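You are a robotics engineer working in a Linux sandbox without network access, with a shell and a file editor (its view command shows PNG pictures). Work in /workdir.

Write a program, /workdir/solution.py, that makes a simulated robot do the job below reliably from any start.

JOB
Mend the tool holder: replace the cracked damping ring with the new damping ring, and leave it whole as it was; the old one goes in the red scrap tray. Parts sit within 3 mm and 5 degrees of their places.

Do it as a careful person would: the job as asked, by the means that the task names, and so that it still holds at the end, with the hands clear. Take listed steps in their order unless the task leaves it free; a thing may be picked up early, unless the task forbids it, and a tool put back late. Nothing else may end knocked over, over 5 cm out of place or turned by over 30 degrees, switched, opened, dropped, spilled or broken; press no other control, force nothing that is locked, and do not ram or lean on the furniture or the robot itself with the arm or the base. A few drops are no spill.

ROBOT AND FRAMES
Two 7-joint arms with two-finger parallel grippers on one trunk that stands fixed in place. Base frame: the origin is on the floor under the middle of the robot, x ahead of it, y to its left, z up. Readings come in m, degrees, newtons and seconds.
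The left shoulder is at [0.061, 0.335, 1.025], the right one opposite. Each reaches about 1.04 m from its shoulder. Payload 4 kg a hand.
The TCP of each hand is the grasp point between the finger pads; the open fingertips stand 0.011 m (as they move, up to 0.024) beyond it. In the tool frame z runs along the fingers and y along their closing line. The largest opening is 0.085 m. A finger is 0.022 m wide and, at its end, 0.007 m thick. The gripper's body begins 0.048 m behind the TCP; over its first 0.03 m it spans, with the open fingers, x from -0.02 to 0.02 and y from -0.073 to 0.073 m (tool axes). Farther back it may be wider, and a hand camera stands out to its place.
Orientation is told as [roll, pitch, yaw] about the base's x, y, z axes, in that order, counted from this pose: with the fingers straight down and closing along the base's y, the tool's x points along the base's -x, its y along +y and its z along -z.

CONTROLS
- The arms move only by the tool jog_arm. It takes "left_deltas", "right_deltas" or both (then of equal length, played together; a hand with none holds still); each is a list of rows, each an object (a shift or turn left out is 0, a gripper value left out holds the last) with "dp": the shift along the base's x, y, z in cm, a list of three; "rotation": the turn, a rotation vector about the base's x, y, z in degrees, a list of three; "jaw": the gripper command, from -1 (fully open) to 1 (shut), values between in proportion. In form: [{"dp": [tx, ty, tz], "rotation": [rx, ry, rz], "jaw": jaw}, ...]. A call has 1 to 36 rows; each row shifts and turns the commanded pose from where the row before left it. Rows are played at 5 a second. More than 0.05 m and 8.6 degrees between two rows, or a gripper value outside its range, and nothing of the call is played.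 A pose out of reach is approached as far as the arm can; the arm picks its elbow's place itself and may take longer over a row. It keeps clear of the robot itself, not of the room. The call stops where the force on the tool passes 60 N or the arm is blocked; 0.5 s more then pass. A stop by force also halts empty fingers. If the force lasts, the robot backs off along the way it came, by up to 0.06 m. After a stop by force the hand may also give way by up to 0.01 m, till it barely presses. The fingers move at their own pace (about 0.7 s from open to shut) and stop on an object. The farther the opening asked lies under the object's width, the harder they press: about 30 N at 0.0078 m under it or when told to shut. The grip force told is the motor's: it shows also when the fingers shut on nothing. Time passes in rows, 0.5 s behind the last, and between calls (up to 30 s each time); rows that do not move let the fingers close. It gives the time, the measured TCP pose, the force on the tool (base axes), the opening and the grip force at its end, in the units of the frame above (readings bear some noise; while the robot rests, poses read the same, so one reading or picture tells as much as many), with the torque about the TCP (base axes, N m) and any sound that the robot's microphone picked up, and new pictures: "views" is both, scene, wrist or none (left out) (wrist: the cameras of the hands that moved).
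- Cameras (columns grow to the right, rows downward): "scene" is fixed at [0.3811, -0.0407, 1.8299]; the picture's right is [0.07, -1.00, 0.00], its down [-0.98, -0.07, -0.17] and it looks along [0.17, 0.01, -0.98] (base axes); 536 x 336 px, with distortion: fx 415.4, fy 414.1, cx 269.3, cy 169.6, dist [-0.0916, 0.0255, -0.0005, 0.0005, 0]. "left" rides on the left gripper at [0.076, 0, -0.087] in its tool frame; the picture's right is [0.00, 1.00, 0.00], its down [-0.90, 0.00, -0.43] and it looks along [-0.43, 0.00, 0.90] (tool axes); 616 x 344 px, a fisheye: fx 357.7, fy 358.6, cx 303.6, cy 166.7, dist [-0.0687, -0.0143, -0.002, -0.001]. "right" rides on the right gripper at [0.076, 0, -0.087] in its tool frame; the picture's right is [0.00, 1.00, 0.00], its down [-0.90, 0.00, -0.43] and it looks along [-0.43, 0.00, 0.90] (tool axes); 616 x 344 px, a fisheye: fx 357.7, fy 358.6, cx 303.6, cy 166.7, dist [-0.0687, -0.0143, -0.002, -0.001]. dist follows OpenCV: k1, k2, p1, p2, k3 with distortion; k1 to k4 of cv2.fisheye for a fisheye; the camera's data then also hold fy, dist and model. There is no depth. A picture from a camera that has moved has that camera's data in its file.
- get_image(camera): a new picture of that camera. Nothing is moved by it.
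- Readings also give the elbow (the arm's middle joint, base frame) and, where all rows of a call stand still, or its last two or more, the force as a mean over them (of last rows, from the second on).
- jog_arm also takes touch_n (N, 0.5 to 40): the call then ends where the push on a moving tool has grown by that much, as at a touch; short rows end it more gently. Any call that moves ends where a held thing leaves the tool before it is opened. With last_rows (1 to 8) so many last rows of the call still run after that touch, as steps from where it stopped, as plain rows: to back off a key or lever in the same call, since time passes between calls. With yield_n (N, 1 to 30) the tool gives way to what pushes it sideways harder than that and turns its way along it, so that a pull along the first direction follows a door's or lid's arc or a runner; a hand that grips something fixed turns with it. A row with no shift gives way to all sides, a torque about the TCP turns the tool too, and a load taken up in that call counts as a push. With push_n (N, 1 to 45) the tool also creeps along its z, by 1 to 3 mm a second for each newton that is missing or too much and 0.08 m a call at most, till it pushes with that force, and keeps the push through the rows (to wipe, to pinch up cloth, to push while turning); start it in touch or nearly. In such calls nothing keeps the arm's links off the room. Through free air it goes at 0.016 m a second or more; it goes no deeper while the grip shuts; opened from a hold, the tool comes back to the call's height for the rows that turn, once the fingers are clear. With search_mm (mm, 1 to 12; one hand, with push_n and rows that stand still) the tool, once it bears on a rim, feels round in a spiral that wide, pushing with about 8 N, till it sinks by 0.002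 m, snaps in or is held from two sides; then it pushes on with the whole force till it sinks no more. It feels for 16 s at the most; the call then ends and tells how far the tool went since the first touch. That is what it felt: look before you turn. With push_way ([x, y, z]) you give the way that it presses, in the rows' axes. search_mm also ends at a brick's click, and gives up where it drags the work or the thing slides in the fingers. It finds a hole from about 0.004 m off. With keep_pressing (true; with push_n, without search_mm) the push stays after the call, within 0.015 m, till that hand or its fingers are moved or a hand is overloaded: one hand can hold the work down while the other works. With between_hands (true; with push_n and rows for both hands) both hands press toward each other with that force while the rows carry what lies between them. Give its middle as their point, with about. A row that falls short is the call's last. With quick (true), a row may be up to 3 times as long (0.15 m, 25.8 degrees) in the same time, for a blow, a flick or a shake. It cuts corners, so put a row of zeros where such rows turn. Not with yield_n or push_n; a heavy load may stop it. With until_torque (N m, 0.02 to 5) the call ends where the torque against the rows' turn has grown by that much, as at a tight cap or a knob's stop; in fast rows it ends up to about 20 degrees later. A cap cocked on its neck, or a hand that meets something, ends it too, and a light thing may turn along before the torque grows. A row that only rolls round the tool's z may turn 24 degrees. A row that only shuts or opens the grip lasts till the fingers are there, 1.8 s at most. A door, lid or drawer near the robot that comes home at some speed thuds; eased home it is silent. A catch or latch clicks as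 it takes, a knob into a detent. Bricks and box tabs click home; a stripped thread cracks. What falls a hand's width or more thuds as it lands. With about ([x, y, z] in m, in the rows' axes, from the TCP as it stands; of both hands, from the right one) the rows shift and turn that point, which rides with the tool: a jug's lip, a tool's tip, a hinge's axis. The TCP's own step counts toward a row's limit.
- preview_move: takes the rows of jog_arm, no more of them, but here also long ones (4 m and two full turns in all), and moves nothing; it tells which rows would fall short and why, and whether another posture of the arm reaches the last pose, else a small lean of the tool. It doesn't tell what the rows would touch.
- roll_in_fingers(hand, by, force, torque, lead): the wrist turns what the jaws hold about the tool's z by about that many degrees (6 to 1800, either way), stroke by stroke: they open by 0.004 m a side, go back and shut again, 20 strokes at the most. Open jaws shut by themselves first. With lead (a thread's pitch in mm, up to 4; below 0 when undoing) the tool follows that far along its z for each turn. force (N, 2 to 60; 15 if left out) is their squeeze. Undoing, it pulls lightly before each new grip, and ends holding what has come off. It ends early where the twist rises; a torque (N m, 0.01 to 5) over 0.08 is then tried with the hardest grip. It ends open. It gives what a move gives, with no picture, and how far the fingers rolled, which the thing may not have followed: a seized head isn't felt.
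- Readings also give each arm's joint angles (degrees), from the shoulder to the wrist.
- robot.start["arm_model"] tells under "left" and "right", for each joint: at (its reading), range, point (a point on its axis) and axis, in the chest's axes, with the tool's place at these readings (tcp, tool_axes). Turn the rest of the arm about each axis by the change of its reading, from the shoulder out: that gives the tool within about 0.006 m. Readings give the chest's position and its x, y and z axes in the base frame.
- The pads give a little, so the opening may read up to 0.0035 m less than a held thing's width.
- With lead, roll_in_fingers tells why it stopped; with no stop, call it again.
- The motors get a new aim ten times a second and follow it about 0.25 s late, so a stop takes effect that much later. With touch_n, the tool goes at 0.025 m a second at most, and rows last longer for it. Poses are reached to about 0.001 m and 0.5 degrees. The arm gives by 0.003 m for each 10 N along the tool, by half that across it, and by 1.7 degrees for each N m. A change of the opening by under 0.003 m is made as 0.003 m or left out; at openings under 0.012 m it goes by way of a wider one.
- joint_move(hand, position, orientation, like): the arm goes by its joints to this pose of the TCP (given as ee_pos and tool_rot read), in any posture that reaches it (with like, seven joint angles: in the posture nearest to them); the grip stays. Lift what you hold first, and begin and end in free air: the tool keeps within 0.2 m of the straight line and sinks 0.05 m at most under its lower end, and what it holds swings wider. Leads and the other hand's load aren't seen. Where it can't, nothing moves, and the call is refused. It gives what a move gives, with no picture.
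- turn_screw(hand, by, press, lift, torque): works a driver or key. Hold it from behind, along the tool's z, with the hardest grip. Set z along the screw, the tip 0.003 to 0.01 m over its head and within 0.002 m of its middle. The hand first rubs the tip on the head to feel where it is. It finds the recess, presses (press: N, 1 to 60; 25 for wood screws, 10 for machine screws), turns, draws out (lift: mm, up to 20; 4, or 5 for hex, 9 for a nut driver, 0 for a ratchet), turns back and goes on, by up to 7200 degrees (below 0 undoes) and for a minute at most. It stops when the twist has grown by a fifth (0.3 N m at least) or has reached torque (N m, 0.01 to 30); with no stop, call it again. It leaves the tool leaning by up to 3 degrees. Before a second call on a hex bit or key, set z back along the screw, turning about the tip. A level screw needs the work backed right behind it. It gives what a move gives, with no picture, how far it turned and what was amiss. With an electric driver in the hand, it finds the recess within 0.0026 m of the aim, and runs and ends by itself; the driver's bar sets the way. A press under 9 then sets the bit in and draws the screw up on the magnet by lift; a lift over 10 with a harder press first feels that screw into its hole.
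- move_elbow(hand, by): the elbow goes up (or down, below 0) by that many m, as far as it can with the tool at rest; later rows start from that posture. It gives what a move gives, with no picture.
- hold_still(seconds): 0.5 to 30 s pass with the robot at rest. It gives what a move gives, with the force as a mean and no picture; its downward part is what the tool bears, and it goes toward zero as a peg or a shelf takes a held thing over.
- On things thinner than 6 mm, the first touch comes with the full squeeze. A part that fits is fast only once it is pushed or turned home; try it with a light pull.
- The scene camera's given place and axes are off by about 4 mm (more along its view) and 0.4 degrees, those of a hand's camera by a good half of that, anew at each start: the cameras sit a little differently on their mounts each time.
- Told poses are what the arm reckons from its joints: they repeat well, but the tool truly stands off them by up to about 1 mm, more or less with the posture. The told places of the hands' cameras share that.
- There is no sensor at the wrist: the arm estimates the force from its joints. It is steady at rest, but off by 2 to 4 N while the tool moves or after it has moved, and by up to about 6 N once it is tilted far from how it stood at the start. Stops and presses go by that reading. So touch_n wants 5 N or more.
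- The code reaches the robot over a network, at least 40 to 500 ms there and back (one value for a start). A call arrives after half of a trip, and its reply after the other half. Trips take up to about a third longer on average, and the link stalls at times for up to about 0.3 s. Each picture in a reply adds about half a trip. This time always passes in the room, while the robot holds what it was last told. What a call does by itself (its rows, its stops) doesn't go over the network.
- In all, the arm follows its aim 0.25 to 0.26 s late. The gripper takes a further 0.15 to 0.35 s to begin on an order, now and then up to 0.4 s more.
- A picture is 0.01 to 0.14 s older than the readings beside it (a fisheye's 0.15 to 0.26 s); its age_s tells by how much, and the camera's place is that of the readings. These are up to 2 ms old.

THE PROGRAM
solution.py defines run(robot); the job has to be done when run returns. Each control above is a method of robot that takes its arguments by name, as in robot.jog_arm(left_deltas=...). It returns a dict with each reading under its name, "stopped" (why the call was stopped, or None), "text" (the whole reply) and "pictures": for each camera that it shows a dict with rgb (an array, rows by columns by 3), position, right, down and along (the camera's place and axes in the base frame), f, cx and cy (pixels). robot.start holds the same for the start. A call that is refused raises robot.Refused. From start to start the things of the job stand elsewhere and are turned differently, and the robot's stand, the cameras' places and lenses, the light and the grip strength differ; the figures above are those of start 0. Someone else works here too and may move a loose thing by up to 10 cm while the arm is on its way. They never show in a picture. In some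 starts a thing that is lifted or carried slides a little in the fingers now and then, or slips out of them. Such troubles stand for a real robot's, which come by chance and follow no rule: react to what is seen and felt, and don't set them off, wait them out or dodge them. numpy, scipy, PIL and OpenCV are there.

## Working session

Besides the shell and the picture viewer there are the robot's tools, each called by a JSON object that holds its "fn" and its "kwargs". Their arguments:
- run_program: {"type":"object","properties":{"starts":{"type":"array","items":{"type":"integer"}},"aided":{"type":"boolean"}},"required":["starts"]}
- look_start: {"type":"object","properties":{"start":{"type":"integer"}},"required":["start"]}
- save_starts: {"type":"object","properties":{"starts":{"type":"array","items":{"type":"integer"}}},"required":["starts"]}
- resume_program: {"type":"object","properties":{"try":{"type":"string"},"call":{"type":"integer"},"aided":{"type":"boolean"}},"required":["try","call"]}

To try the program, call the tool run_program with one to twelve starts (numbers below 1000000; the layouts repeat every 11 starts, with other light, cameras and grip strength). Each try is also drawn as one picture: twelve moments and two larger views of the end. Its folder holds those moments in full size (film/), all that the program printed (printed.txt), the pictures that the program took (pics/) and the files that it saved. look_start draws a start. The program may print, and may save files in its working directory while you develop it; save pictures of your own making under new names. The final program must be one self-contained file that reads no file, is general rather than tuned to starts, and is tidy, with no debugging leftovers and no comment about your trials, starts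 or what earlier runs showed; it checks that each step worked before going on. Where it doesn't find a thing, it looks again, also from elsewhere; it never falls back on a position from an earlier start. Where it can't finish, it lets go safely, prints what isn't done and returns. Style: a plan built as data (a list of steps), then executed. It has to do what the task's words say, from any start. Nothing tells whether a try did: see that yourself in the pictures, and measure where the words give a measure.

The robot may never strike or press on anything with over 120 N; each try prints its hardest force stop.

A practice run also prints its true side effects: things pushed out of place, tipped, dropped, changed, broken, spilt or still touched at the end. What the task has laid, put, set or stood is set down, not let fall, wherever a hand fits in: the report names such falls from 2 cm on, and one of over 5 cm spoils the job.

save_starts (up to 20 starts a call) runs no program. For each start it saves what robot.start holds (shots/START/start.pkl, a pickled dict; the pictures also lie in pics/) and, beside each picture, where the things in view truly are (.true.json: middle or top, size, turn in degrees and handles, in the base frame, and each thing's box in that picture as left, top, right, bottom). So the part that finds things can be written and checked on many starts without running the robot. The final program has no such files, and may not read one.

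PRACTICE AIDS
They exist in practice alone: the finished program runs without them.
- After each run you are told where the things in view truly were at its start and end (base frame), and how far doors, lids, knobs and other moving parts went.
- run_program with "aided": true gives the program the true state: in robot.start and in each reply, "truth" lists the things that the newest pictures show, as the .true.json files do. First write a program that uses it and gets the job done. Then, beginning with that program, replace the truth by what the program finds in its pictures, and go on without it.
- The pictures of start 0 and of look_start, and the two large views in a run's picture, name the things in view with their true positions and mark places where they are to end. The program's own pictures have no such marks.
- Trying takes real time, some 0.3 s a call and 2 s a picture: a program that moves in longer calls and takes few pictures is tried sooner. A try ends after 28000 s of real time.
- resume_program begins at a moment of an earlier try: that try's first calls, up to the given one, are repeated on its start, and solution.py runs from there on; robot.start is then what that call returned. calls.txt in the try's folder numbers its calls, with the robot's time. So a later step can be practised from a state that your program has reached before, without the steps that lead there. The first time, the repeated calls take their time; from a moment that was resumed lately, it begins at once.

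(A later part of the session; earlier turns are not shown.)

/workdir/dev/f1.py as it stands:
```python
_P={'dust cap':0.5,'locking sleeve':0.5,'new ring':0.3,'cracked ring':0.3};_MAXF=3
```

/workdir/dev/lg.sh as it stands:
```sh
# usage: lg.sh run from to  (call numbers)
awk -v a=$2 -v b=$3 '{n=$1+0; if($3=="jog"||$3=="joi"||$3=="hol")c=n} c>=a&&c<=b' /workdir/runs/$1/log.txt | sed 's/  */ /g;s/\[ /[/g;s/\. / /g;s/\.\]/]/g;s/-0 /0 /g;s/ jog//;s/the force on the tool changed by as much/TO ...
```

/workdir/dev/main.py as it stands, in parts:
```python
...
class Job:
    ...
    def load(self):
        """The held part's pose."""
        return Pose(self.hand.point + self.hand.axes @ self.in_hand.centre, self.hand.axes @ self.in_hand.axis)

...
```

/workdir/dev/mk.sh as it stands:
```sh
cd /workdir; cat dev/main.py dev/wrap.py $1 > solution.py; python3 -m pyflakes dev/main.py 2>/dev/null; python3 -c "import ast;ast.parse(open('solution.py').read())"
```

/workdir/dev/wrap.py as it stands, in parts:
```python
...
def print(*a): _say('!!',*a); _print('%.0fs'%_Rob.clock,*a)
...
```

{"fn": "run_program", "kwargs": {"starts": [9000,9001,9002,9003,9004,9005,9006,9007,9008,9009,9010], "aided": true}}

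```text
start 9000: the program ran to its end; ended at 621 s after 326 calls; force stops 0; side effects: none; picture: runs/062_start9000/film.png
truly, at the start (base frame, m): new damping ring middle [0.545, -0.438, 0.857], turned -149.0 degrees; locking sleeve middle [0.431, -0.445, 0.936], turned -135.0 degrees; dust cap middle [0.431, -0.445, 0.964], turned -135.0 degrees; cracked damping ring middle [0.431, -0.445, 0.912], turned -135.0 degrees; scrap tray top [0.484, -0.307, 0.854], turned -135.0 degrees; red scrap tray middle [0.484, -0.307, 0.861], turned -135.0 degrees; face gear middle [0.279, -0.647, 0.857], turned -135.0 degrees; ball bearing started in its seat middle [0.336, -0.76, 0.872], slid to 0.0 (shut 0.0, open 0.006); press ram middle [0.509, -0.82, 1.042], slid to 0.0 (shut 0.0, open 0.032); motor end shield middle [0.336, -0.76, 0.86], turned -135.0 degrees
truly, at the end (base frame, m): new damping ring middle [0.432, -0.446, 0.912], turned 177.0 degrees; locking sleeve middle [0.431, -0.446, 0.936], turned -90.0 degrees; dust cap middle [0.431, -0.445, 0.964], turned -135.0 degrees; cracked damping ring middle [0.484, -0.308, 0.861], turned -138.0 degrees; scrap tray top [0.484, -0.307, 0.854], turned -135.0 degrees; red scrap tray middle [0.484, -0.307, 0.861], turned -135.0 degrees; face gear middle [0.279, -0.647, 0.857], turned -135.0 degrees
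truly, parts that move: ball bearing started in its seat slides from 0 (shut) to 6 (open) mm: 0 at the start, 0 to 0 on the way, 0 at the end; press ram slides from 0 (shut) to 32 (open) mm: 0 at the start, 0 to 0 on the way, 0 at the end; press lever turns from 0 (shut) to 140 (open) degrees: -0 at the start, -0 to -0 on the way, -0 at the end; fuse test key slides from 0 (shut) to 2 (open) mm: -0 at the start, -0 to -0 on the way, -0 at the end; armature tester switch turns from -9 (shut) to 9 (open) degrees: -9 at the start, -9 to -9 on the way, -9 at the end; crank gear in the case turns from 0 (shut) to 360 (open) degrees: -0 at the start, -0 to -0 on the way, -0 at the end
138s   the locking sleeve slipped out; trying again
375s   the new ring has moved; trying again
618s The holder is mended and the cracked ring is in the scrap tray.

start 9001: the program ran to its end; ended at 504 s after 309 calls; force stops 0; side effects: none; picture: runs/062_start9001/film.png
truly, at the start (base frame, m): new damping ring middle [0.562, 0.015, 0.857], turned 50.0 degrees; locking sleeve middle [0.62, 0.14, 0.936], turned -90.0 degrees; dust cap middle [0.62, 0.14, 0.964], turned -90.0 degrees; cracked damping ring middle [0.62, 0.14, 0.912], turned -90.0 degrees; scrap tray top [0.56, 0.275, 0.854], turned -90.0 degrees; red scrap tray middle [0.56, 0.275, 0.861], turned -90.0 degrees
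truly, at the end (base frame, m): new damping ring middle [0.62, 0.14, 0.912], turned 58.0 degrees; locking sleeve middle [0.619, 0.14, 0.936], turned 20.0 degrees; dust cap middle [0.62, 0.14, 0.964], turned 176.0 degrees; cracked damping ring middle [0.561, 0.276, 0.861], turned -91.0 degrees; scrap tray top [0.56, 0.275, 0.854], turned -90.0 degrees; red scrap tray middle [0.56, 0.275, 0.861], turned -90.0 degrees
truly, parts that move: ball bearing started in its seat slides from 0 (shut) to 6 (open) mm: 0 at the start, 0 to 0 on the way, 0 at the end; press ram slides from 0 (shut) to 32 (open) mm: 0 at the start, 0 to 0 on the way, 0 at the end; crank gear in the case turns from 0 (shut) to 360 (open) degrees: -0 at the start, -0 to -0 on the way, -0 at the end; hammer armature turns from 0 (shut) to 360 (open) degrees: -0 at the start, -0 to -0 on the way, -0 at the end
85s   the dust cap slipped out; trying again
186s   the locking sleeve slipped out; trying again
502s The holder is mended and the cracked ring is in the scrap tray.

start 9002: the program ran to its end; ended at 390 s after 241 calls; force stops 0; side effects: none; picture: runs/062_start9002/film.png
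truly, at the start (base frame, m): new damping ring middle [0.492, -0.173, 0.857], turned -20.0 degrees; locking sleeve middle [0.57, -0.06, 0.936], turned -90.0 degrees; dust cap middle [0.57, -0.06, 0.964], turned -90.0 degrees; cracked damping ring middle [0.57, -0.06, 0.912], turned -90.0 degrees; scrap tray top [0.51, 0.075, 0.854], turned -90.0 degrees; red scrap tray middle [0.51, 0.075, 0.861], turned -90.0 degrees; face gear middle [0.605, -0.31, 0.857], turned -90.0 degrees; scorched armature middle [0.52, -0.5, 0.871], turned -90.0 degrees; grease brush middle [0.445, -0.52, 0.858], turned -90.0 degrees; new armature middle [0.595, -0.5, 0.871], turned -90.0 degrees
truly, at the end (base frame, m): new damping ring middle [0.57, -0.06, 0.912], turned 11.0 degrees; locking sleeve middle [0.569, -0.06, 0.936], turned -53.0 degrees; dust cap middle [0.57, -0.06, 0.964], turned -90.0 degrees; cracked damping ring middle [0.511, 0.077, 0.861], turned -93.0 degrees; scrap tray top [0.51, 0.075, 0.854], turned -90.0 degrees; red scrap tray middle [0.51, 0.075, 0.861], turned -90.0 degrees; face gear middle [0.605, -0.31, 0.857], turned -90.0 degrees
truly, parts that move: press ram slides from 0 (shut) to 32 (open) mm: 0 at the start, 0 to 0 on the way, 0 at the end; ball bearing started in its seat slides from 0 (shut) to 6 (open) mm: 0 at the start, 0 to 0 on the way, 0 at the end; press lever turns from 0 (shut) to 140 (open) degrees: -0 at the start, -0 to -0 on the way, -0 at the end; fuse test key slides from 0 (shut) to 2 (open) mm: -0 at the start, -0 to -0 on the way, -0 at the end; armature tester switch turns from -9 (shut) to 9 (open) degrees: -9 at the start, -9 to -9 on the way, -9 at the end
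126s   the locking sleeve slipped out; trying again
388s The holder is mended and the cracked ring is in the scrap tray.

start 9003: the program ran to its end; ended at 768 s after 426 calls; force stops 0; side effects: none; picture: runs/062_start9003/film.png
truly, at the start (base frame, m): new damping ring middle [0.555, -0.215, 0.857], turned -128.0 degrees; locking sleeve middle [0.62, -0.06, 0.936], turned -90.0 degrees; dust cap middle [0.62, -0.06, 0.964], turned -90.0 degrees; cracked damping ring middle [0.62, -0.06, 0.912], turned -90.0 degrees; scrap tray top [0.56, 0.075, 0.854], turned -90.0 degrees; red scrap tray middle [0.56, 0.075, 0.861], turned -90.0 degrees; face gear middle [0.655, -0.31, 0.857], turned -90.0 degrees; grease brush middle [0.495, -0.52, 0.858], turned -90.0 degrees; scorched armature middle [0.57, -0.5, 0.871], turned -90.0 degrees
truly, at the end (base frame, m): new damping ring middle [0.62, -0.06, 0.912], turned -143.0 degrees; locking sleeve middle [0.62, -0.06, 0.936], turned -8.0 degrees; dust cap middle [0.62, -0.06, 0.964], turned 25.0 degrees; cracked damping ring middle [0.558, 0.075, 0.861], turned -92.0 degrees; scrap tray top [0.56, 0.075, 0.854], turned -90.0 degrees; red scrap tray middle [0.56, 0.075, 0.861], turned -90.0 degrees; face gear middle [0.655, -0.31, 0.857], turned -90.0 degrees
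truly, parts that move: ball bearing started in its seat slides from 0 (shut) to 6 (open) mm: 0 at the start, 0 to 0 on the way, 0 at the end; press ram slides from 0 (shut) to 32 (open) mm: 0 at the start, 0 to 0 on the way, 0 at the end; fuse test key slides from 0 (shut) to 2 (open) mm: -0 at the start, -0 to -0 on the way, -0 at the end; armature tester switch turns from -9 (shut) to 9 (open) degrees: -9 at the start, -9 to -9 on the way, -9 at the end; press lever turns from 0 (shut) to 140 (open) degrees: -0 at the start, -0 to -0 on the way, -0 at the end
90s   the dust cap slipped out; trying again
158s   the dust cap slipped out; trying again
292s   the locking sleeve slipped out; trying again
547s   the locking sleeve slipped out; trying again
627s   the fingers missed the dust cap; trying again
679s   the dust cap slipped out; trying again
766s The holder is mended and the cracked ring is in the scrap tray.

start 9004: the program ran to its end; ended at 478 s after 286 calls; force stops 0; side effects: none; picture: runs/062_start9004/film.png
truly, at the start (base frame, m): new damping ring middle [0.658, 0.04, 0.857], turned 140.0 degrees; locking sleeve middle [0.67, 0.14, 0.936], turned -90.0 degrees; dust cap middle [0.67, 0.14, 0.964], turned -90.0 degrees; cracked damping ring middle [0.67, 0.14, 0.912], turned -90.0 degrees; scrap tray top [0.61, 0.275, 0.854], turned -90.0 degrees; red scrap tray middle [0.61, 0.275, 0.861], turned -90.0 degrees; grease brush middle [0.545, -0.32, 0.858], turned -90.0 degrees; scorched armature middle [0.62, -0.3, 0.871], turned -90.0 degrees; face gear middle [0.705, -0.11, 0.857], turned -90.0 degrees
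truly, at the end (base frame, m): new damping ring middle [0.67, 0.14, 0.912], turned -165.0 degrees; locking sleeve middle [0.67, 0.14, 0.936], turned 128.0 degrees; dust cap middle [0.67, 0.14, 0.964], turned 177.0 degrees; cracked damping ring middle [0.608, 0.275, 0.861], turned -94.0 degrees; scrap tray top [0.61, 0.275, 0.854], turned -90.0 degrees; red scrap tray middle [0.61, 0.275, 0.861], turned -90.0 degrees
truly, parts that move: ball bearing started in its seat slides from 0 (shut) to 6 (open) mm: 0 at the start, 0 to 0 on the way, 0 at the end; press ram slides from 0 (shut) to 32 (open) mm: 0 at the start, 0 to 0 on the way, 0 at the end; hammer armature turns from 0 (shut) to 360 (open) degrees: -0 at the start, -0 to -0 on the way, -0 at the end; crank gear in the case turns from 0 (shut) to 360 (open) degrees: -0 at the start, -0 to -0 on the way, -0 at the end; fuse test key slides from 0 (shut) to 2 (open) mm: -0 at the start, -0 to -0 on the way, -0 at the end
89s   the dust cap slipped out; trying again
197s   the locking sleeve slipped out; trying again
476s The holder is mended and the cracked ring is in the scrap tray.

start 9005: the program ran to its end; ended at 788 s after 399 calls; force stops 0; side effects: none; picture: runs/062_start9005/film.png
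truly, at the start (base frame, m): new damping ring middle [0.589, -0.018, 0.857], turned 131.0 degrees; locking sleeve middle [0.62, 0.09, 0.936], turned -90.0 degrees; dust cap middle [0.62, 0.09, 0.964], turned -90.0 degrees; cracked damping ring middle [0.62, 0.09, 0.912], turned -90.0 degrees; scrap tray top [0.56, 0.225, 0.854], turned -90.0 degrees; red scrap tray middle [0.56, 0.225, 0.861], turned -90.0 degrees; face gear middle [0.655, -0.16, 0.857], turned -90.0 degrees; grease brush middle [0.495, -0.37, 0.858], turned -90.0 degrees; scorched armature middle [0.57, -0.35, 0.871], turned -90.0 degrees
truly, at the end (base frame, m): new damping ring middle [0.62, 0.09, 0.912], turned 145.0 degrees; locking sleeve middle [0.62, 0.09, 0.936], turned 15.0 degrees; dust cap middle [0.62, 0.09, 0.964], turned -96.0 degrees; cracked damping ring middle [0.557, 0.223, 0.861], turned -89.0 degrees; scrap tray top [0.56, 0.225, 0.854], turned -90.0 degrees; red scrap tray middle [0.56, 0.225, 0.861], turned -90.0 degrees; grease brush middle [0.495, -0.37, 0.858], turned -90.0 degrees
truly, parts that move: ball bearing started in its seat slides from 0 (shut) to 6 (open) mm: 0 at the start, 0 to 0 on the way, 0 at the end; press ram slides from 0 (shut) to 32 (open) mm: 0 at the start, 0 to 0 on the way, 0 at the end; crank gear in the case turns from 0 (shut) to 360 (open) degrees: -0 at the start, -0 to -0 on the way, -0 at the end; hammer armature turns from 0 (shut) to 360 (open) degrees: -0 at the start, -0 to -0 on the way, -0 at the end; fuse test key slides from 0 (shut) to 2 (open) mm: -0 at the start, -0 to -0 on the way, -0 at the end; press lever turns from 0 (shut) to 140 (open) degrees: -0 at the start, -0 to -0 on the way, -0 at the end; armature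 tester switch turns from -9 (shut) to 9 (open) degrees: -9 at the start, -9 to -9 on the way, -9 at the end
99s   the dust cap slipped out; trying again
390s   the locking sleeve slipped out; trying again
541s   the fingers missed the new ring; trying again
590s   the new ring slipped out; trying again
785s The holder is mended and the cracked ring is in the scrap tray.

start 9006: the program ran to its end; ended at 588 s after 326 calls; force stops 0; side effects: none; picture: runs/062_start9006/film.png
truly, at the start (base frame, m): new damping ring middle [0.434, -0.528, 0.857], turned -119.0 degrees; locking sleeve middle [0.537, -0.481, 0.936], turned -135.0 degrees; dust cap middle [0.537, -0.481, 0.964], turned -135.0 degrees; cracked damping ring middle [0.537, -0.481, 0.912], turned -135.0 degrees; scrap tray top [0.591, -0.343, 0.854], turned -135.0 degrees; face gear middle [0.386, -0.682, 0.857], turned -135.0 degrees; red scrap tray middle [0.591, -0.343, 0.861], turned -135.0 degrees
truly, at the end (base frame, m): new damping ring middle [0.538, -0.48, 0.912], turned -118.0 degrees; locking sleeve middle [0.538, -0.481, 0.936], turned 70.0 degrees; dust cap middle [0.537, -0.481, 0.964], turned -83.0 degrees; cracked damping ring middle [0.591, -0.345, 0.861], turned -139.0 degrees; scrap tray top [0.591, -0.343, 0.854], turned -135.0 degrees; red scrap tray middle [0.591, -0.343, 0.861], turned -135.0 degrees; face gear middle [0.386, -0.682, 0.857], turned -135.0 degrees
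truly, parts that move: ball bearing started in its seat slides from 0 (shut) to 6 (open) mm: 0 at the start, 0 to 0 on the way, 0 at the end; press ram slides from 0 (shut) to 32 (open) mm: 0 at the start, 0 to 0 on the way, 0 at the end; fuse test key slides from 0 (shut) to 2 (open) mm: -0 at the start, -0 to -0 on the way, -0 at the end; press lever turns from 0 (shut) to 140 (open) degrees: -0 at the start, -0 to -0 on the way, -0 at the end; armature tester switch turns from -9 (shut) to 9 (open) degrees: -9 at the start, -9 to -9 on the way, -9 at the end
89s   the dust cap slipped out; trying again
199s   the locking sleeve slipped out; trying again
586s The holder is mended and the cracked ring is in the scrap tray.

start 9007: the program ran to its end; ended at 730 s after 428 calls; force stops 0; side effects: none; picture: runs/062_start9007/film.png
truly, at the start (base frame, m): new damping ring middle [0.611, -0.005, 0.857], turned -88.0 degrees; locking sleeve middle [0.62, 0.09, 0.936], turned -90.0 degrees; dust cap middle [0.62, 0.09, 0.964], turned -90.0 degrees; cracked damping ring middle [0.62, 0.09, 0.912], turned -90.0 degrees; scrap tray top [0.56, 0.225, 0.854], turned -90.0 degrees; face gear middle [0.655, -0.16, 0.857], turned -90.0 degrees; red scrap tray middle [0.56, 0.225, 0.861], turned -90.0 degrees
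truly, at the end (base frame, m): new damping ring middle [0.62, 0.09, 0.912], turned -37.0 degrees; locking sleeve middle [0.62, 0.09, 0.936], turned 169.0 degrees; dust cap middle [0.62, 0.09, 0.964], turned -126.0 degrees; cracked damping ring middle [0.561, 0.223, 0.861], turned -90.0 degrees; scrap tray top [0.56, 0.225, 0.854], turned -90.0 degrees; red scrap tray middle [0.56, 0.225, 0.861], turned -90.0 degrees; grease brush middle [0.495, -0.37, 0.858], turned -90.0 degrees
truly, parts that move: ball bearing started in its seat slides from 0 (shut) to 6 (open) mm: 0 at the start, 0 to 0 on the way, 0 at the end; press ram slides from 0 (shut) to 32 (open) mm: 0 at the start, 0 to 0 on the way, 0 at the end; crank gear in the case turns from 0 (shut) to 360 (open) degrees: -0 at the start, -0 to -0 on the way, -0 at the end; hammer armature turns from 0 (shut) to 360 (open) degrees: -0 at the start, -0 to -0 on the way, -0 at the end; fuse test key slides from 0 (shut) to 2 (open) mm: -0 at the start, -0 to -0 on the way, -0 at the end
88s   the dust cap slipped out; trying again
339s   the locking sleeve slipped out; trying again
728s The holder is mended and the cracked ring is in the scrap tray.

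start 9008: the program ran to its end; ended at 443 s after 263 calls; force stops 0; side effects: none; picture: runs/062_start9008/film.png
truly, at the start (base frame, m): new damping ring middle [0.485, -0.112, 0.857], turned -103.0 degrees; locking sleeve middle [0.62, 0.04, 0.936], turned -90.0 degrees; dust cap middle [0.62, 0.04, 0.964], turned -90.0 degrees; cracked damping ring middle [0.62, 0.04, 0.912], turned -90.0 degrees; scrap tray top [0.56, 0.175, 0.854], turned -90.0 degrees; face gear middle [0.655, -0.21, 0.857], turned -90.0 degrees; scorched armature middle [0.57, -0.4, 0.871], turned -90.0 degrees; grease brush middle [0.495, -0.42, 0.858], turned -90.0 degrees; red scrap tray middle [0.56, 0.175, 0.861], turned -90.0 degrees; new armature middle [0.645, -0.4, 0.871], turned -90.0 degrees; ball bearing started in its seat middle [0.775, -0.25, 0.872], slid to 0.0 (shut 0.0, open 0.006)
truly, at the end (base frame, m): new damping ring middle [0.62, 0.04, 0.912], turned -107.0 degrees; locking sleeve middle [0.62, 0.04, 0.936], turned 141.0 degrees; dust cap middle [0.62, 0.04, 0.964], turned -90.0 degrees; cracked damping ring middle [0.56, 0.175, 0.861], turned -84.0 degrees; scrap tray top [0.559, 0.175, 0.854], turned -90.0 degrees; red scrap tray middle [0.559, 0.175, 0.861], turned -90.0 degrees; grease brush middle [0.495, -0.42, 0.858], turned -90.0 degrees
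truly, parts that move: ball bearing started in its seat slides from 0 (shut) to 6 (open) mm: 0 at the start, 0 to 0 on the way, 0 at the end; press ram slides from 0 (shut) to 32 (open) mm: 0 at the start, 0 to 0 on the way, 0 at the end; hammer armature turns from 0 (shut) to 360 (open) degrees: -0 at the start, -0 to -0 on the way, -0 at the end; crank gear in the case turns from 0 (shut) to 360 (open) degrees: -0 at the start, -0 to -0 on the way, -0 at the end
125s   the locking sleeve slipped out; trying again
441s The holder is mended and the cracked ring is in the scrap tray.

start 9009: the program ran to its end; ended at 524 s after 299 calls; force stops 0; side effects: none; picture: runs/062_start9009/film.png
truly, at the start (base frame, m): new damping ring middle [0.7, -0.164, 0.857], turned 135.0 degrees; locking sleeve middle [0.62, -0.06, 0.936], turned -90.0 degrees; dust cap middle [0.62, -0.06, 0.964], turned -90.0 degrees; cracked damping ring middle [0.62, -0.06, 0.912], turned -90.0 degrees; scrap tray top [0.56, 0.075, 0.854], turned -90.0 degrees; red scrap tray middle [0.56, 0.075, 0.861], turned -90.0 degrees; face gear middle [0.655, -0.31, 0.857], turned -90.0 degrees; scorched armature middle [0.57, -0.5, 0.871], turned -90.0 degrees; grease brush middle [0.495, -0.52, 0.858], turned -90.0 degrees
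truly, at the end (base frame, m): new damping ring middle [0.62, -0.06, 0.912], turned 133.0 degrees; locking sleeve middle [0.62, -0.06, 0.936], turned 90.0 degrees; dust cap middle [0.62, -0.06, 0.964], turned -84.0 degrees; cracked damping ring middle [0.559, 0.077, 0.861], turned -93.0 degrees; scrap tray top [0.56, 0.075, 0.854], turned -90.0 degrees; red scrap tray middle [0.56, 0.075, 0.861], turned -90.0 degrees; face gear middle [0.655, -0.31, 0.857], turned -90.0 degrees
truly, parts that move: ball bearing started in its seat slides from 0 (shut) to 6 (open) mm: 0 at the start, 0 to 0 on the way, 0 at the end; press ram slides from 0 (shut) to 32 (open) mm: 0 at the start, 0 to 0 on the way, 0 at the end; fuse test key slides from 0 (shut) to 2 (open) mm: -0 at the start, -0 to -0 on the way, -0 at the end; armature tester switch turns from -9 (shut) to 9 (open) degrees: -9 at the start, -9 to -9 on the way, -9 at the end; press lever turns from 0 (shut) to 140 (open) degrees: -0 at the start, -0 to -0 on the way, -0 at the end
90s   the dust cap slipped out; trying again
251s   the locking sleeve slipped out; trying again
521s The holder is mended and the cracked ring is in the scrap tray.

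start 9010: the program ran to its end; ended at 718 s after 382 calls; force stops 0; side effects: none; picture: runs/062_start9010/film.png
truly, at the start (base frame, m): new damping ring middle [0.607, 0.001, 0.857], turned -71.0 degrees; locking sleeve middle [0.52, -0.01, 0.936], turned -90.0 degrees; dust cap middle [0.52, -0.01, 0.964], turned -90.0 degrees; cracked damping ring middle [0.52, -0.01, 0.912], turned -90.0 degrees; scrap tray top [0.46, 0.125, 0.854], turned -90.0 degrees; red scrap tray middle [0.46, 0.125, 0.861], turned -90.0 degrees; face gear middle [0.555, -0.26, 0.857], turned -90.0 degrees; scorched armature middle [0.47, -0.45, 0.871], turned -90.0 degrees
truly, at the end (base frame, m): new damping ring middle [0.52, -0.01, 0.912], turned -60.0 degrees; locking sleeve middle [0.52, -0.01, 0.936], turned -176.0 degrees; dust cap middle [0.52, -0.01, 0.964], turned -151.0 degrees; cracked damping ring middle [0.459, 0.127, 0.861], turned -88.0 degrees; scrap tray top [0.46, 0.125, 0.854], turned -90.0 degrees; red scrap tray middle [0.46, 0.125, 0.861], turned -90.0 degrees; face gear middle [0.555, -0.26, 0.857], turned -90.0 degrees
truly, parts that move: ball bearing started in its seat slides from 0 (shut) to 6 (open) mm: 0 at the start, 0 to 0 on the way, 0 at the end; press ram slides from 0 (shut) to 32 (open) mm: 0 at the start, 0 to 0 on the way, 0 at the end; press lever turns from 0 (shut) to 140 (open) degrees: -0 at the start, -0 to -0 on the way, -0 at the end; fuse test key slides from 0 (shut) to 2 (open) mm: -0 at the start, -0 to -0 on the way, -0 at the end; armature tester switch turns from -9 (shut) to 9 (open) degrees: -9 at the start, -9 to -9 on the way, -9 at the end
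95s   the dust cap slipped out; trying again
278s   the dust cap slipped out; trying again
380s   the locking sleeve slipped out; trying again
715s The holder is mended and the cracked ring is in the scrap tray.
```

```bash
cd /workdir && cat > dev/front.py <<'E'
import sys,glob,re,pickle,numpy as np
sys.path.insert(0,'/workdir/dev')
for d in sorted(glob.glob('/workdir/runs/%s*'%sys.argv[1])):
    st=int(d.split('start')[1]); n=np.array([1,-1])/2**.5 if st%11 in (2,8) else np.array([1.,0])
    L=open(d+'/log.txt').read().split('\n'); sp=None; worst=(0,''); part=''
    for l in L:
        if 'MEASURE' in l: sp=np.array(re.findall(r'\[([^\]]*)\]',l)[1].split(),float)
        if l.startswith('== take'): part=l[8:]
        m=re.match(r' *(\d+) +[\d.]+ jog \[([^\]]*)\].* w ([\d.]+) gf ([\d.]+)',l)
        if m and sp is not None and float(m[4])>0.5 and float(m[3])>20:
            f=-(np.array(m[2].split(),float)[:2]-sp)@n
            if f>worst[0] and part!='new ring': worst=(round(f),part,m[1])
    T=pickle.load(open(d+'/log2.pkl','rb'))[-1]['T']
    print(st,worst,'previews failed',sum('PREVIEW' in l for l in L),'faults',sum('FAULT' in l for l in L),{k:v['tilt'] for k,v in T.items()})
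E
python3 dev/front.py 062
```

```text
9000 (95, 'cracked ring', '139') previews failed 0 faults 2 {'new ring': 0, 'locking sleeve': 0, 'dust cap': 0, 'cracked ring': 0, 'red scrap tray': 0}
9001 (98, 'cracked ring', '146') previews failed 1 faults 3 {'new ring': 0, 'locking sleeve': 0, 'dust cap': 0, 'cracked ring': 0, 'red scrap tray': 0}
9002 (97, 'cracked ring', '95') previews failed 0 faults 1 {'new ring': 0, 'locking sleeve': 0, 'dust cap': 0, 'cracked ring': 0, 'red scrap tray': 0}
9003 (97, 'cracked ring', '188') previews failed 0 faults 3 {'new ring': 0, 'locking sleeve': 0, 'dust cap': 0, 'cracked ring': 0, 'red scrap tray': 0}
9004 (94, 'cracked ring', '124') previews failed 2 faults 2 {'new ring': 0, 'locking sleeve': 0, 'dust cap': 0, 'cracked ring': 0, 'red scrap tray': 0}
9005 (107, 'cracked ring', '192') previews failed 2 faults 3 {'new ring': 0, 'locking sleeve': 0, 'dust cap': 0, 'cracked ring': 0, 'red scrap tray': 0}
9006 (95, 'cracked ring', '167') previews failed 1 faults 3 {'new ring': 0, 'locking sleeve': 0, 'dust cap': 0, 'cracked ring': 0, 'red scrap tray': 0}
9007 (94, 'cracked ring', '238') previews failed 2 faults 4 {'new ring': 0, 'locking sleeve': 0, 'dust cap': 0, 'cracked ring': 0, 'red scrap tray': 0}
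9008 (93, 'cracked ring', '97') previews failed 1 faults 1 {'new ring': 0, 'locking sleeve': 0, 'dust cap': 0, 'cracked ring': 0, 'red scrap tray': 0}
9009 (91, 'cracked ring', '144') previews failed 0 faults 2 {'new ring': 0, 'locking sleeve': 0, 'dust cap': 0, 'cracked ring': 0, 'red scrap tray': 0}
9010 (153, 'dust cap', '261') previews failed 2 faults 3 {'new ring': 0, 'locking sleeve': 0, 'dust cap': 0, 'cracked ring': 0, 'red scrap tray': 0}
```

```bash
cd /workdir && sh dev/lg.sh 062_start9010 232 275 | cut -c1-130; python3 - <<'E'
import glob,re,numpy as np
# how far toward the front held parts went in the earlier flip tests, for comparison
E
ls -d runs/05[0-6]* | sed 's/_start.*//' | uniq -c | tr '\n' ' '
```

```text
232 572.6 [613.8 -99.6 885.9] [0 0 -145] F [2 4 1] w 51.3 gf 31.6 
233 574.1 [613.7 -100.1 897.9] [0 0 -145] F [1 3 -1] w 51.3 gf 32.1 
 T locking sleeve [0.614, -0.1, 0.879] yaw -176.0 tilt 0
234 576.6 [613.9 -99.9 1023.6] [0 0 -145] F [0 3 -1] w 51.3 gf 31.9 
 T locking sleeve [0.614, -0.1, 1.005] yaw -176.0 tilt 0
235 577.8 [613.9 -99.9 1023.8] [0 0 -145] F [0 2 -1] w 51.3 gf 31.7 V 
 HELD locking sleeve [2.88, 2.87] [-0.8 0 19 ] lean 0 [613.2 -100.3 1004.8] tilt 0 dir 35 ERR [-0.8 -0.3 -0.2] ttilt 0
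236 580.4 [520.1 -10.6 1026.9] [0 0 -144] F [1 3 0] w 51.3 gf 31.6 
 T locking sleeve [0.52, -0.011, 1.008] yaw -176.0 tilt 0
237 581.6 [520.4 -10.7 1026.7] [0 0 -144] F [1 3 0] w 51.3 gf 31.7 V 
 HELD locking sleeve [2.98, 2.98] [-0.2 0 18.4] lean 0 [520.2 -10.7 1008.3] tilt 0 dir -51 ERR [0.2 0.3 0.3] ttilt 0
238 583.6 [519.7 -10.3 1011.8] [0 0 -145] F [0 2 -0] w 51.3 gf 31.9 
 T locking sleeve [0.52, -0.011, 0.993] yaw -177.0 tilt 1
239 584.7 [520.2 -10.9 1012.9] [0 0 -144] F [0 3 -0] w 51.3 gf 31.7 
240 585.8 [519.6 -10.8 1012.2] [0 0 -145] F [2 3 -0] w 51.3 gf 31.5 
241 586.9 [519.7 -10.8 1011.9] [0 0 -145] F [1 3 -0] w 51.3 gf 31.5 V 
 HELD locking sleeve [2.94, 2.93] [-0.7 0 18.4] lean 0 [519.2 -11.3 993.5] tilt 0 dir 111 ERR [-0.8 -0.3 0.5] ttilt 1
242 588.6 [520.5 -10.8 1007.4] [0 0 -144] F [1 2 -0] w 51.3 gf 31.8 
 T locking sleeve [0.52, -0.011, 0.989] yaw -176.0 tilt 0
243 592.9 [520.2 -10.4 954.7] [0 0 -144] F [1 3 -2] w 51.3 gf 31.9 {t7} 
 T locking sleeve [0.52, -0.011, 0.936] yaw -176.0 tilt 0
244 594.2 [520.2 -10.4 954.8] [0 0 -144] F [1 2 -1] w 68.4 gf 0.1 
245 595.8 [519.8 -10.6 1002.1] [0 0 -144] F [0 4 -0] w 68.4 gf 0.1 
246 597.2 [520.4 -10.8 1008.3] [0 0 -145] F [1 2 0] w 68.4 gf 0.0 
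247 598.4 [520.3 -10.9 1008.5] [0 0 -145] F [1 2 0] w 68.4 gf 0.1 V 
 REC locking sleeve [2.07, 1.96] [519.7 -10.9 933.8] tilt 0 dir 0 ERR [-0.3 -0.9 -2.2] ttilt 0
== fit dust cap
248 601.4 [364.2 -12.2 1008.9] [0 0 -144] F [1 3 -0] w 68.4 gf 0.0 
249 602.5 [364.6 -12.3 1008.7] [0 0 -144] F [0 3 -0] w 68.4 gf 0.1 V 
 REC dust cap [1.81, 1.81] [364.6 -11.5 860.3] tilt 0 dir 0 ERR [-0.4 -0.5 0.3] ttilt 0
== take dust cap
250 604.8 [364.6 -12.3 1008.8] [0 0 -144] F [0 3 -0] w 60.5 gf 0.0 
251 607.1 [365.2 -11.2 1001.7] [0 -15 -175] F [0 2 -0] w 60.5 gf 0.0 
252 608.9 [365.3 -10.9 926 ] [0 -15 -174] F [1 3 1] w 60.5 gf 0.0 
253 610.0 [365.4 -10.9 926.1] [0 -15 -174] F [0 3 1] w 60.5 gf 0.0 V 
 REC dust cap [1.61, 1.62] [365 -12.2 860.3] tilt 0 dir 0 ERR [0 -1.2 0.3] ttilt 0
254 612.1 [366.5 -12.1 926 ] [0 -15 -174] F [0 3 1] w 60.5 gf 0.0 
255 614.8 [366.7 -12 877 ] [0 -15 -174] F [2 2 1] w 60.5 gf 0.1 {t9} 
256 616.8 [366.8 -12 877.6] [0 -15 -174] F [0 3 4] w 36.7 gf 12.4 
257 618.4 [366.8 -12 877.6] [0 -15 -174] F [1 3 4] w 36.7 gf 12.9 
258 619.9 [366.8 -12.1 889.6] [0 -15 -174] F [0 2 -0] w 36.7 gf 12.8 
 T dust cap [0.365, -0.012, 0.872] yaw -130.0 tilt 0
259 622.4 [366.7 -11.7 1015.6] [0 -15 -174] F [0 2 0] w 36.7 gf 13.2 
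 T dust cap [0.365, -0.012, 0.998] yaw -130.0 tilt 0
260 623.5 [366.7 -11.8 1015.5] [0 -15 -174] F [0 2 1] w 36.7 gf 12.7 V 
 HELD dust cap [1.89, 1.87] [3.5 0 16 ] lean -17 [366 -11.9 999.1] tilt 2 dir -156 ERR [1 0.1 1.1] ttilt 0
261 625.5 [366.7 -11.8 1015.5] [0 -15 -174] F [0 2 1] w 36.7 gf 12.8 V 
 HELD dust cap [1.86, 1.86] [3.5 0 16.1] lean -17 [365.9 -11.9 999 ] tilt 2 dir -156 ERR [0.9 0.1 1 ] ttilt 0
262 629.5 [576 -125.1 1014.6] [0 -17 -174] F [1 3 -0] w 36.7 gf 12.6 
 T dust cap [0.573, -0.125, 0.997] yaw -130.0 tilt 2
263 630.6 [575.8 -124.8 1014.6] [0 -17 -174] F [1 3 -0] w 36.7 gf 12.8 V 
 HELD dust cap [1.39, 1.38] [3.7 0 15.6] lean -18 [574.7 -124.8 998.6] tilt 1 dir -140 ERR [1.7 0.2 1.6] ttilt 2
264 633.1 [577.6 -125.5 1014.8] [0 -18 166] F [2 4 0] w 36.7 gf 13.0 
 T dust cap [0.575, -0.125, 0.997] yaw -150.0 tilt 3
265 635.5 [576.7 -125.4 894.7] [0 -18 166] F [1 2 1] w 36.7 gf 12.7 
 T dust cap [0.574, -0.125, 0.877] yaw -150.0 tilt 3
266 637.5 [576.3 -125.2 878.1] [0 -18 166] F [1 3 2] w 36.7 gf 13.6 {t6} TOUCH 
 T dust cap [0.573, -0.124, 0.861] yaw -150.0 tilt 2
267 639.1 [576.2 -125.2 878 ] [0 -18 166] F [1 3 1] w 58.3 gf 0.1 
268 641.6 [576.4 -125 1002.4] [0 -18 166] F [-1 2 0] w 58.3 gf 0.1 
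269 642.9 [576.5 -125.2 1002.8] [0 -18 166] F [0 3 0] w 75.2 gf 0.1 
270 646.0 [574.3 -125.4 1007.4] [0 0 -144] F [1 3 0] w 75.2 gf 0.0 
271 647.1 [574.3 -125.4 1007.2] [0 0 -144] F [1 3 0] w 75.2 gf 0.1 V 
 REC dust cap [1.99, 1.96] [573.2 -124.3 860.3] tilt 0 dir 0 ERR [0.2 -0.3 0.3] ttilt 0
== take dust cap
272 649.3 [574.3 -125.4 1007.3] [0 0 -144] F [1 3 0] w 60.5 gf 0.1 
273 650.6 [573.3 -124.1 1002.4] [0 0 -144] F [1 3 0] w 60.5 gf 0.0 
274 652.4 [573.4 -124.4 926.2] [0 0 -145] F [1 3 0] w 60.5 gf 0.1 
275 653.5 [573.4 -124.4 926.6] [0 0 -145] F [1 3 -0] w 60.5 gf 0.1 V 
 REC dust cap [1.9, 1.9] [572.9 -124.8 860.3] tilt 0 dir 0 ERR [-0.1 -0.8 0.3] ttilt 0
      5 runs/050       6 runs/051       8 runs/052      10 runs/053       1 runs/054       4 runs/055       4 runs/056 
```

```bash
cd /workdir && cp dev/main.py dev/main_v062.py && sh dev/mk.sh dev/f1.py
```

```text
(no output)
```

{"fn": "run_program", "kwargs": {"starts": [9100,9101,9102,9103,9104,9105,9106,9107], "aided": true}}

```text
start 9100: the program ran to its end; ended at 390 s after 234 calls; force stops 0; side effects: none; picture: runs/063_start9100/film.png
truly, at the start (base frame, m): new damping ring middle [0.562, 0.015, 0.857], turned 50.0 degrees; locking sleeve middle [0.62, 0.14, 0.936], turned -90.0 degrees; dust cap middle [0.62, 0.14, 0.964], turned -90.0 degrees; cracked damping ring middle [0.62, 0.14, 0.912], turned -90.0 degrees; scrap tray top [0.56, 0.275, 0.854], turned -90.0 degrees; red scrap tray middle [0.56, 0.275, 0.861], turned -90.0 degrees; face gear middle [0.655, -0.11, 0.857], turned -90.0 degrees; grease brush middle [0.495, -0.32, 0.858], turned -90.0 degrees; scorched armature middle [0.57, -0.3, 0.871], turned -90.0 degrees
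truly, at the end (base frame, m): new damping ring middle [0.62, 0.14, 0.912], turned 53.0 degrees; locking sleeve middle [0.62, 0.14, 0.936], turned -89.0 degrees; dust cap middle [0.62, 0.14, 0.964], turned -83.0 degrees; cracked damping ring middle [0.557, 0.276, 0.861], turned -129.0 degrees; scrap tray top [0.56, 0.275, 0.854], turned -90.0 degrees; red scrap tray middle [0.56, 0.275, 0.861], turned -90.0 degrees
truly, parts that move: ball bearing started in its seat slides from 0 (shut) to 6 (open) mm: 0 at the start, 0 to 0 on the way, 0 at the end; press ram slides from 0 (shut) to 32 (open) mm: 0 at the start, 0 to 0 on the way, 0 at the end; crank gear in the case turns from 0 (shut) to 360 (open) degrees: -0 at the start, -0 to -0 on the way, -0 at the end; press lever turns from 0 (shut) to 140 (open) degrees: -0 at the start, -0 to -0 on the way, -0 at the end; fuse test key slides from 0 (shut) to 2 (open) mm: -0 at the start, -0 to -0 on the way, -0 at the end
90s   the dust cap slipped out; trying again
140s   the locking sleeve slipped out; trying again
388s The holder is mended and the cracked ring is in the scrap tray.

start 9101: the program ran to its end; ended at 369 s after 232 calls; force stops 0; side effects: none; picture: runs/063_start9101/film.png
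truly, at the start (base frame, m): new damping ring middle [0.492, -0.173, 0.857], turned -20.0 degrees; locking sleeve middle [0.57, -0.06, 0.936], turned -90.0 degrees; dust cap middle [0.57, -0.06, 0.964], turned -90.0 degrees; cracked damping ring middle [0.57, -0.06, 0.912], turned -90.0 degrees; scrap tray top [0.51, 0.075, 0.854], turned -90.0 degrees; face gear middle [0.605, -0.31, 0.857], turned -90.0 degrees; red scrap tray middle [0.51, 0.075, 0.861], turned -90.0 degrees; scorched armature middle [0.52, -0.5, 0.871], turned -90.0 degrees; grease brush middle [0.445, -0.52, 0.858], turned -90.0 degrees; new armature middle [0.595, -0.5, 0.871], turned -90.0 degrees; ball bearing started in its seat middle [0.725, -0.35, 0.872], slid to 0.0 (shut 0.0, open 0.006); motor end shield middle [0.725, -0.35, 0.86], turned -90.0 degrees
truly, at the end (base frame, m): new damping ring middle [0.57, -0.06, 0.912], turned 23.0 degrees; locking sleeve middle [0.57, -0.06, 0.936], turned -90.0 degrees; dust cap middle [0.57, -0.06, 0.964], turned -88.0 degrees; cracked damping ring middle [0.51, 0.074, 0.861], turned -93.0 degrees; scrap tray top [0.51, 0.075, 0.854], turned -90.0 degrees; red scrap tray middle [0.51, 0.075, 0.861], turned -90.0 degrees; face gear middle [0.605, -0.31, 0.857], turned -90.0 degrees
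truly, parts that move: ball bearing started in its seat slides from 0 (shut) to 6 (open) mm: 0 at the start, 0 to 0 on the way, 0 at the end; press ram slides from 0 (shut) to 32 (open) mm: 0 at the start, 0 to 0 on the way, 0 at the end; fuse test key slides from 0 (shut) to 2 (open) mm: -0 at the start, -0 to -0 on the way, -0 at the end; press lever turns from 0 (shut) to 140 (open) degrees: -0 at the start, -0 to -0 on the way, -0 at the end; armature tester switch turns from -9 (shut) to 9 (open) degrees: -9 at the start, -9 to -9 on the way, -9 at the end
78s   the dust cap slipped out; trying again
367s The holder is mended and the cracked ring is in the scrap tray.

start 9102: the program ran to its end; ended at 431 s after 274 calls; force stops 0; side effects: none; picture: runs/063_start9102/film.png
truly, at the start (base frame, m): new damping ring middle [0.555, -0.215, 0.857], turned -128.0 degrees; locking sleeve middle [0.62, -0.06, 0.936], turned -90.0 degrees; dust cap middle [0.62, -0.06, 0.964], turned -90.0 degrees; cracked damping ring middle [0.62, -0.06, 0.912], turned -90.0 degrees; scrap tray top [0.56, 0.075, 0.854], turned -90.0 degrees; red scrap tray middle [0.56, 0.075, 0.861], turned -90.0 degrees
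truly, at the end (base frame, m): new damping ring middle [0.62, -0.06, 0.912], turned -143.0 degrees; locking sleeve middle [0.62, -0.06, 0.936], turned -90.0 degrees; dust cap middle [0.62, -0.06, 0.964], turned -117.0 degrees; cracked damping ring middle [0.56, 0.077, 0.861], turned -93.0 degrees; scrap tray top [0.56, 0.075, 0.854], turned -90.0 degrees; red scrap tray middle [0.56, 0.075, 0.861], turned -90.0 degrees; face gear middle [0.655, -0.31, 0.857], turned -90.0 degrees
truly, parts that move: ball bearing started in its seat slides from 0 (shut) to 6 (open) mm: 0 at the start, 0 to 0 on the way, 0 at the end; press ram slides from 0 (shut) to 32 (open) mm: 0 at the start, 0 to 0 on the way, 0 at the end; fuse test key slides from 0 (shut) to 2 (open) mm: -0 at the start, -0 to -0 on the way, -0 at the end; press lever turns from 0 (shut) to 140 (open) degrees: -0 at the start, -0 to -0 on the way, -0 at the end; armature tester switch turns from -9 (shut) to 9 (open) degrees: -9 at the start, -9 to -9 on the way, -9 at the end
82s   the dust cap slipped out; trying again
429s The holder is mended and the cracked ring is in the scrap tray.

start 9103: the program ran to its end; ended at 440 s after 273 calls; force stops 0; side effects: none; picture: runs/063_start9103/film.png
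truly, at the start (base frame, m): new damping ring middle [0.658, 0.04, 0.857], turned 140.0 degrees; locking sleeve middle [0.67, 0.14, 0.936], turned -90.0 degrees; dust cap middle [0.67, 0.14, 0.964], turned -90.0 degrees; cracked damping ring middle [0.67, 0.14, 0.912], turned -90.0 degrees; scrap tray top [0.61, 0.275, 0.854], turned -90.0 degrees; red scrap tray middle [0.61, 0.275, 0.861], turned -90.0 degrees
truly, at the end (base frame, m): new damping ring middle [0.67, 0.14, 0.912], turned -174.0 degrees; locking sleeve middle [0.67, 0.14, 0.936], turned -91.0 degrees; dust cap middle [0.67, 0.14, 0.964], turned -89.0 degrees; cracked damping ring middle [0.607, 0.275, 0.861], turned -94.0 degrees; scrap tray top [0.61, 0.275, 0.854], turned -90.0 degrees; red scrap tray middle [0.61, 0.275, 0.861], turned -90.0 degrees
truly, parts that move: ball bearing started in its seat slides from 0 (shut) to 6 (open) mm: 0 at the start, 0 to 0 on the way, 0 at the end; press ram slides from 0 (shut) to 32 (open) mm: 0 at the start, 0 to 0 on the way, 0 at the end; crank gear in the case turns from 0 (shut) to 360 (open) degrees: -0 at the start, -0 to -0 on the way, -0 at the end; fuse test key slides from 0 (shut) to 2 (open) mm: -0 at the start, -0 to -0 on the way, -0 at the end
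74s   the dust cap slipped out; trying again
132s   the dust cap slipped out; trying again
438s The holder is mended and the cracked ring is in the scrap tray.

start 9104: the program ran to its end; ended at 529 s after 309 calls; force stops 0; side effects: none; picture: runs/063_start9104/film.png
truly, at the start (base frame, m): new damping ring middle [0.589, -0.018, 0.857], turned 131.0 degrees; locking sleeve middle [0.62, 0.09, 0.936], turned -90.0 degrees; dust cap middle [0.62, 0.09, 0.964], turned -90.0 degrees; cracked damping ring middle [0.62, 0.09, 0.912], turned -90.0 degrees; scrap tray top [0.56, 0.225, 0.854], turned -90.0 degrees; red scrap tray middle [0.56, 0.225, 0.861], turned -90.0 degrees
truly, at the end (base frame, m): new damping ring middle [0.62, 0.09, 0.912], turned 175.0 degrees; locking sleeve middle [0.62, 0.09, 0.936], turned -90.0 degrees; dust cap middle [0.62, 0.09, 0.964], turned 72.0 degrees; cracked damping ring middle [0.559, 0.226, 0.861], turned -87.0 degrees; scrap tray top [0.56, 0.225, 0.854], turned -90.0 degrees; red scrap tray middle [0.56, 0.225, 0.861], turned -90.0 degrees; grease brush middle [0.495, -0.37, 0.858], turned -90.0 degrees
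truly, parts that move: ball bearing started in its seat slides from 0 (shut) to 6 (open) mm: 0 at the start, 0 to 0 on the way, 0 at the end; press ram slides from 0 (shut) to 32 (open) mm: 0 at the start, 0 to 0 on the way, 0 at the end; crank gear in the case turns from 0 (shut) to 360 (open) degrees: -0 at the start, -0 to -0 on the way, -0 at the end; fuse test key slides from 0 (shut) to 2 (open) mm: -0 at the start, -0 to -0 on the way, -0 at the end; armature tester switch turns from -9 (shut) to 9 (open) degrees: -9 at the start, -9 to -9 on the way, -9 at the end
80s   the dust cap slipped out; trying again
132s   the dust cap slipped out; trying again
184s   the dust cap slipped out; trying again
527s The holder is mended and the cracked ring is in the scrap tray.

start 9105: the program ran to its end; ended at 399 s after 217 calls; force stops 0; side effects: none; picture: runs/063_start9105/film.png
truly, at the start (base frame, m): new damping ring middle [0.434, -0.528, 0.857], turned -119.0 degrees; locking sleeve middle [0.537, -0.481, 0.936], turned -135.0 degrees; dust cap middle [0.537, -0.481, 0.964], turned -135.0 degrees; cracked damping ring middle [0.537, -0.481, 0.912], turned -135.0 degrees; scrap tray top [0.59, -0.343, 0.854], turned -135.0 degrees; red scrap tray middle [0.59, -0.343, 0.861], turned -135.0 degrees; face gear middle [0.385, -0.682, 0.857], turned -135.0 degrees
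truly, at the end (base frame, m): new damping ring middle [0.537, -0.481, 0.912], turned -119.0 degrees; locking sleeve middle [0.538, -0.481, 0.936], turned -138.0 degrees; dust cap middle [0.537, -0.481, 0.964], turned -147.0 degrees; cracked damping ring middle [0.59, -0.344, 0.861], turned -138.0 degrees; scrap tray top [0.59, -0.343, 0.854], turned -135.0 degrees; red scrap tray middle [0.59, -0.343, 0.861], turned -135.0 degrees; face gear middle [0.385, -0.682, 0.857], turned -135.0 degrees
truly, parts that move: ball bearing started in its seat slides from 0 (shut) to 6 (open) mm: 0 at the start, 0 to 0 on the way, 0 at the end; press ram slides from 0 (shut) to 32 (open) mm: 0 at the start, 0 to 0 on the way, 0 at the end; fuse test key slides from 0 (shut) to 2 (open) mm: -0 at the start, -0 to -0 on the way, -0 at the end; armature tester switch turns from -9 (shut) to 9 (open) degrees: -9 at the start, -9 to -9 on the way, -9 at the end
88s   the dust cap slipped out; trying again
157s   the locking sleeve slipped out; trying again
396s The holder is mended and the cracked ring is in the scrap tray.

start 9106: the program ran to its end; ended at 443 s after 273 calls; force stops 0; side effects: none; picture: runs/063_start9106/film.png
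truly, at the start (base frame, m): new damping ring middle [0.611, -0.006, 0.857], turned -88.0 degrees; locking sleeve middle [0.62, 0.09, 0.936], turned -90.0 degrees; dust cap middle [0.62, 0.09, 0.964], turned -90.0 degrees; cracked damping ring middle [0.62, 0.09, 0.912], turned -90.0 degrees; scrap tray top [0.56, 0.225, 0.854], turned -90.0 degrees; red scrap tray middle [0.56, 0.225, 0.861], turned -90.0 degrees
truly, at the end (base frame, m): new damping ring middle [0.62, 0.09, 0.912], turned -30.0 degrees; locking sleeve middle [0.62, 0.089, 0.936], turned -92.0 degrees; dust cap middle [0.62, 0.09, 0.964], turned -156.0 degrees; cracked damping ring middle [0.56, 0.225, 0.861], turned -88.0 degrees; scrap tray top [0.56, 0.225, 0.854], turned -90.0 degrees; red scrap tray middle [0.56, 0.225, 0.861], turned -90.0 degrees; grease brush middle [0.495, -0.37, 0.858], turned -90.0 degrees
truly, parts that move: ball bearing started in its seat slides from 0 (shut) to 6 (open) mm: 0 at the start, 0 to 0 on the way, 0 at the end; press ram slides from 0 (shut) to 32 (open) mm: 0 at the start, 0 to 0 on the way, 0 at the end; crank gear in the case turns from 0 (shut) to 360 (open) degrees: -0 at the start, -0 to -0 on the way, -0 at the end; fuse test key slides from 0 (shut) to 2 (open) mm: -0 at the start, -0 to -0 on the way, -0 at the end; hammer armature turns from 0 (shut) to 360 (open) degrees: -0 at the start, -0 to -0 on the way, -0 at the end
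81s   the dust cap slipped out; trying again
129s   the locking sleeve slipped out; trying again
320s   the locking sleeve slipped out; trying again
441s The holder is mended and the cracked ring is in the scrap tray.

start 9107: the program ran to its end; ended at 475 s after 267 calls; force stops 0; side effects: none; picture: runs/063_start9107/film.png
truly, at the start (base frame, m): new damping ring middle [0.485, -0.112, 0.857], turned -103.0 degrees; locking sleeve middle [0.62, 0.04, 0.936], turned -90.0 degrees; dust cap middle [0.62, 0.04, 0.964], turned -90.0 degrees; cracked damping ring middle [0.62, 0.04, 0.912], turned -90.0 degrees; scrap tray top [0.56, 0.175, 0.854], turned -90.0 degrees; red scrap tray middle [0.56, 0.175, 0.861], turned -90.0 degrees; face gear middle [0.655, -0.21, 0.857], turned -90.0 degrees; scorched armature middle [0.57, -0.4, 0.871], turned -90.0 degrees; grease brush middle [0.495, -0.42, 0.858], turned -90.0 degrees; new armature middle [0.645, -0.4, 0.871], turned -90.0 degrees; ball bearing started in its seat middle [0.775, -0.25, 0.872], slid to 0.0 (shut 0.0, open 0.006)
truly, at the end (base frame, m): new damping ring middle [0.62, 0.04, 0.912], turned -129.0 degrees; locking sleeve middle [0.62, 0.04, 0.936], turned -90.0 degrees; dust cap middle [0.62, 0.04, 0.964], turned -102.0 degrees; cracked damping ring middle [0.56, 0.176, 0.861], turned -87.0 degrees; scrap tray top [0.56, 0.175, 0.854], turned -90.0 degrees; red scrap tray middle [0.56, 0.175, 0.861], turned -90.0 degrees; grease brush middle [0.495, -0.42, 0.858], turned -90.0 degrees
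truly, parts that move: ball bearing started in its seat slides from 0 (shut) to 6 (open) mm: 0 at the start, 0 to 0 on the way, 0 at the end; press ram slides from 0 (shut) to 32 (open) mm: 0 at the start, 0 to 0 on the way, 0 at the end; fuse test key slides from 0 (shut) to 2 (open) mm: -0 at the start, -0 to -0 on the way, -0 at the end; armature tester switch turns from -9 (shut) to 9 (open) degrees: -9 at the start, -9 to -9 on the way, -9 at the end; press lever turns from 0 (shut) to 140 (open) degrees: -0 at the start, -0 to -0 on the way, -0 at the end; crank gear in the case turns from 0 (shut) to 360 (open) degrees: -0 at the start, -0 to -0 on the way, -0 at the end; hammer armature turns from 0 (shut) to 360 (open) degrees: -0 at the start, -0 to -0 on the way, -0 at the end
84s   the dust cap slipped out; trying again
196s   the dust cap slipped out; trying again
472s The holder is mended and the cracked ring is in the scrap tray.
```

```bash
cd /workdir && python3 dev/front.py 063 | cut -c1-200 && cp dev/main.py solution.py && cmp solution.py dev/main_v062.py && python3 -m pyflakes solution.py
```

```text
9100 (103, 'cracked ring', '96') previews failed 0 faults 3 {'new ring': 0, 'locking sleeve': 0, 'dust cap': 0, 'cracked ring': 0, 'red scrap tray': 0}
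9101 (94, 'cracked ring', '97') previews failed 0 faults 3 {'new ring': 0, 'locking sleeve': 0, 'dust cap': 0, 'cracked ring': 0, 'red scrap tray': 0}
9102 (88, 'cracked ring', '126') previews failed 0 faults 3 {'new ring': 0, 'locking sleeve': 0, 'dust cap': 0, 'cracked ring': 0, 'red scrap tray': 0}
9103 (91, 'cracked ring', '106') previews failed 0 faults 3 {'new ring': 0, 'locking sleeve': 0, 'dust cap': 0, 'cracked ring': 0, 'red scrap tray': 0}
9104 (98, 'cracked ring', '157') previews failed 0 faults 3 {'new ring': 0, 'locking sleeve': 0, 'dust cap': 0, 'cracked ring': 0, 'red scrap tray': 0}
9105 (97, 'cracked ring', '80') previews failed 0 faults 3 {'new ring': 0, 'locking sleeve': 0, 'dust cap': 0, 'cracked ring': 0, 'red scrap tray': 0}
9106 (90, 'cracked ring', '93') previews failed 0 faults 3 {'new ring': 0, 'locking sleeve': 0, 'dust cap': 0, 'cracked ring': 0, 'red scrap tray': 0}
9107 (92, 'cracked ring', '120') previews failed 0 faults 3 {'new ring': 0, 'locking sleeve': 0, 'dust cap': 0, 'cracked ring': 0, 'red scrap tray': 0}
python3.13: No module named pyflakes
```

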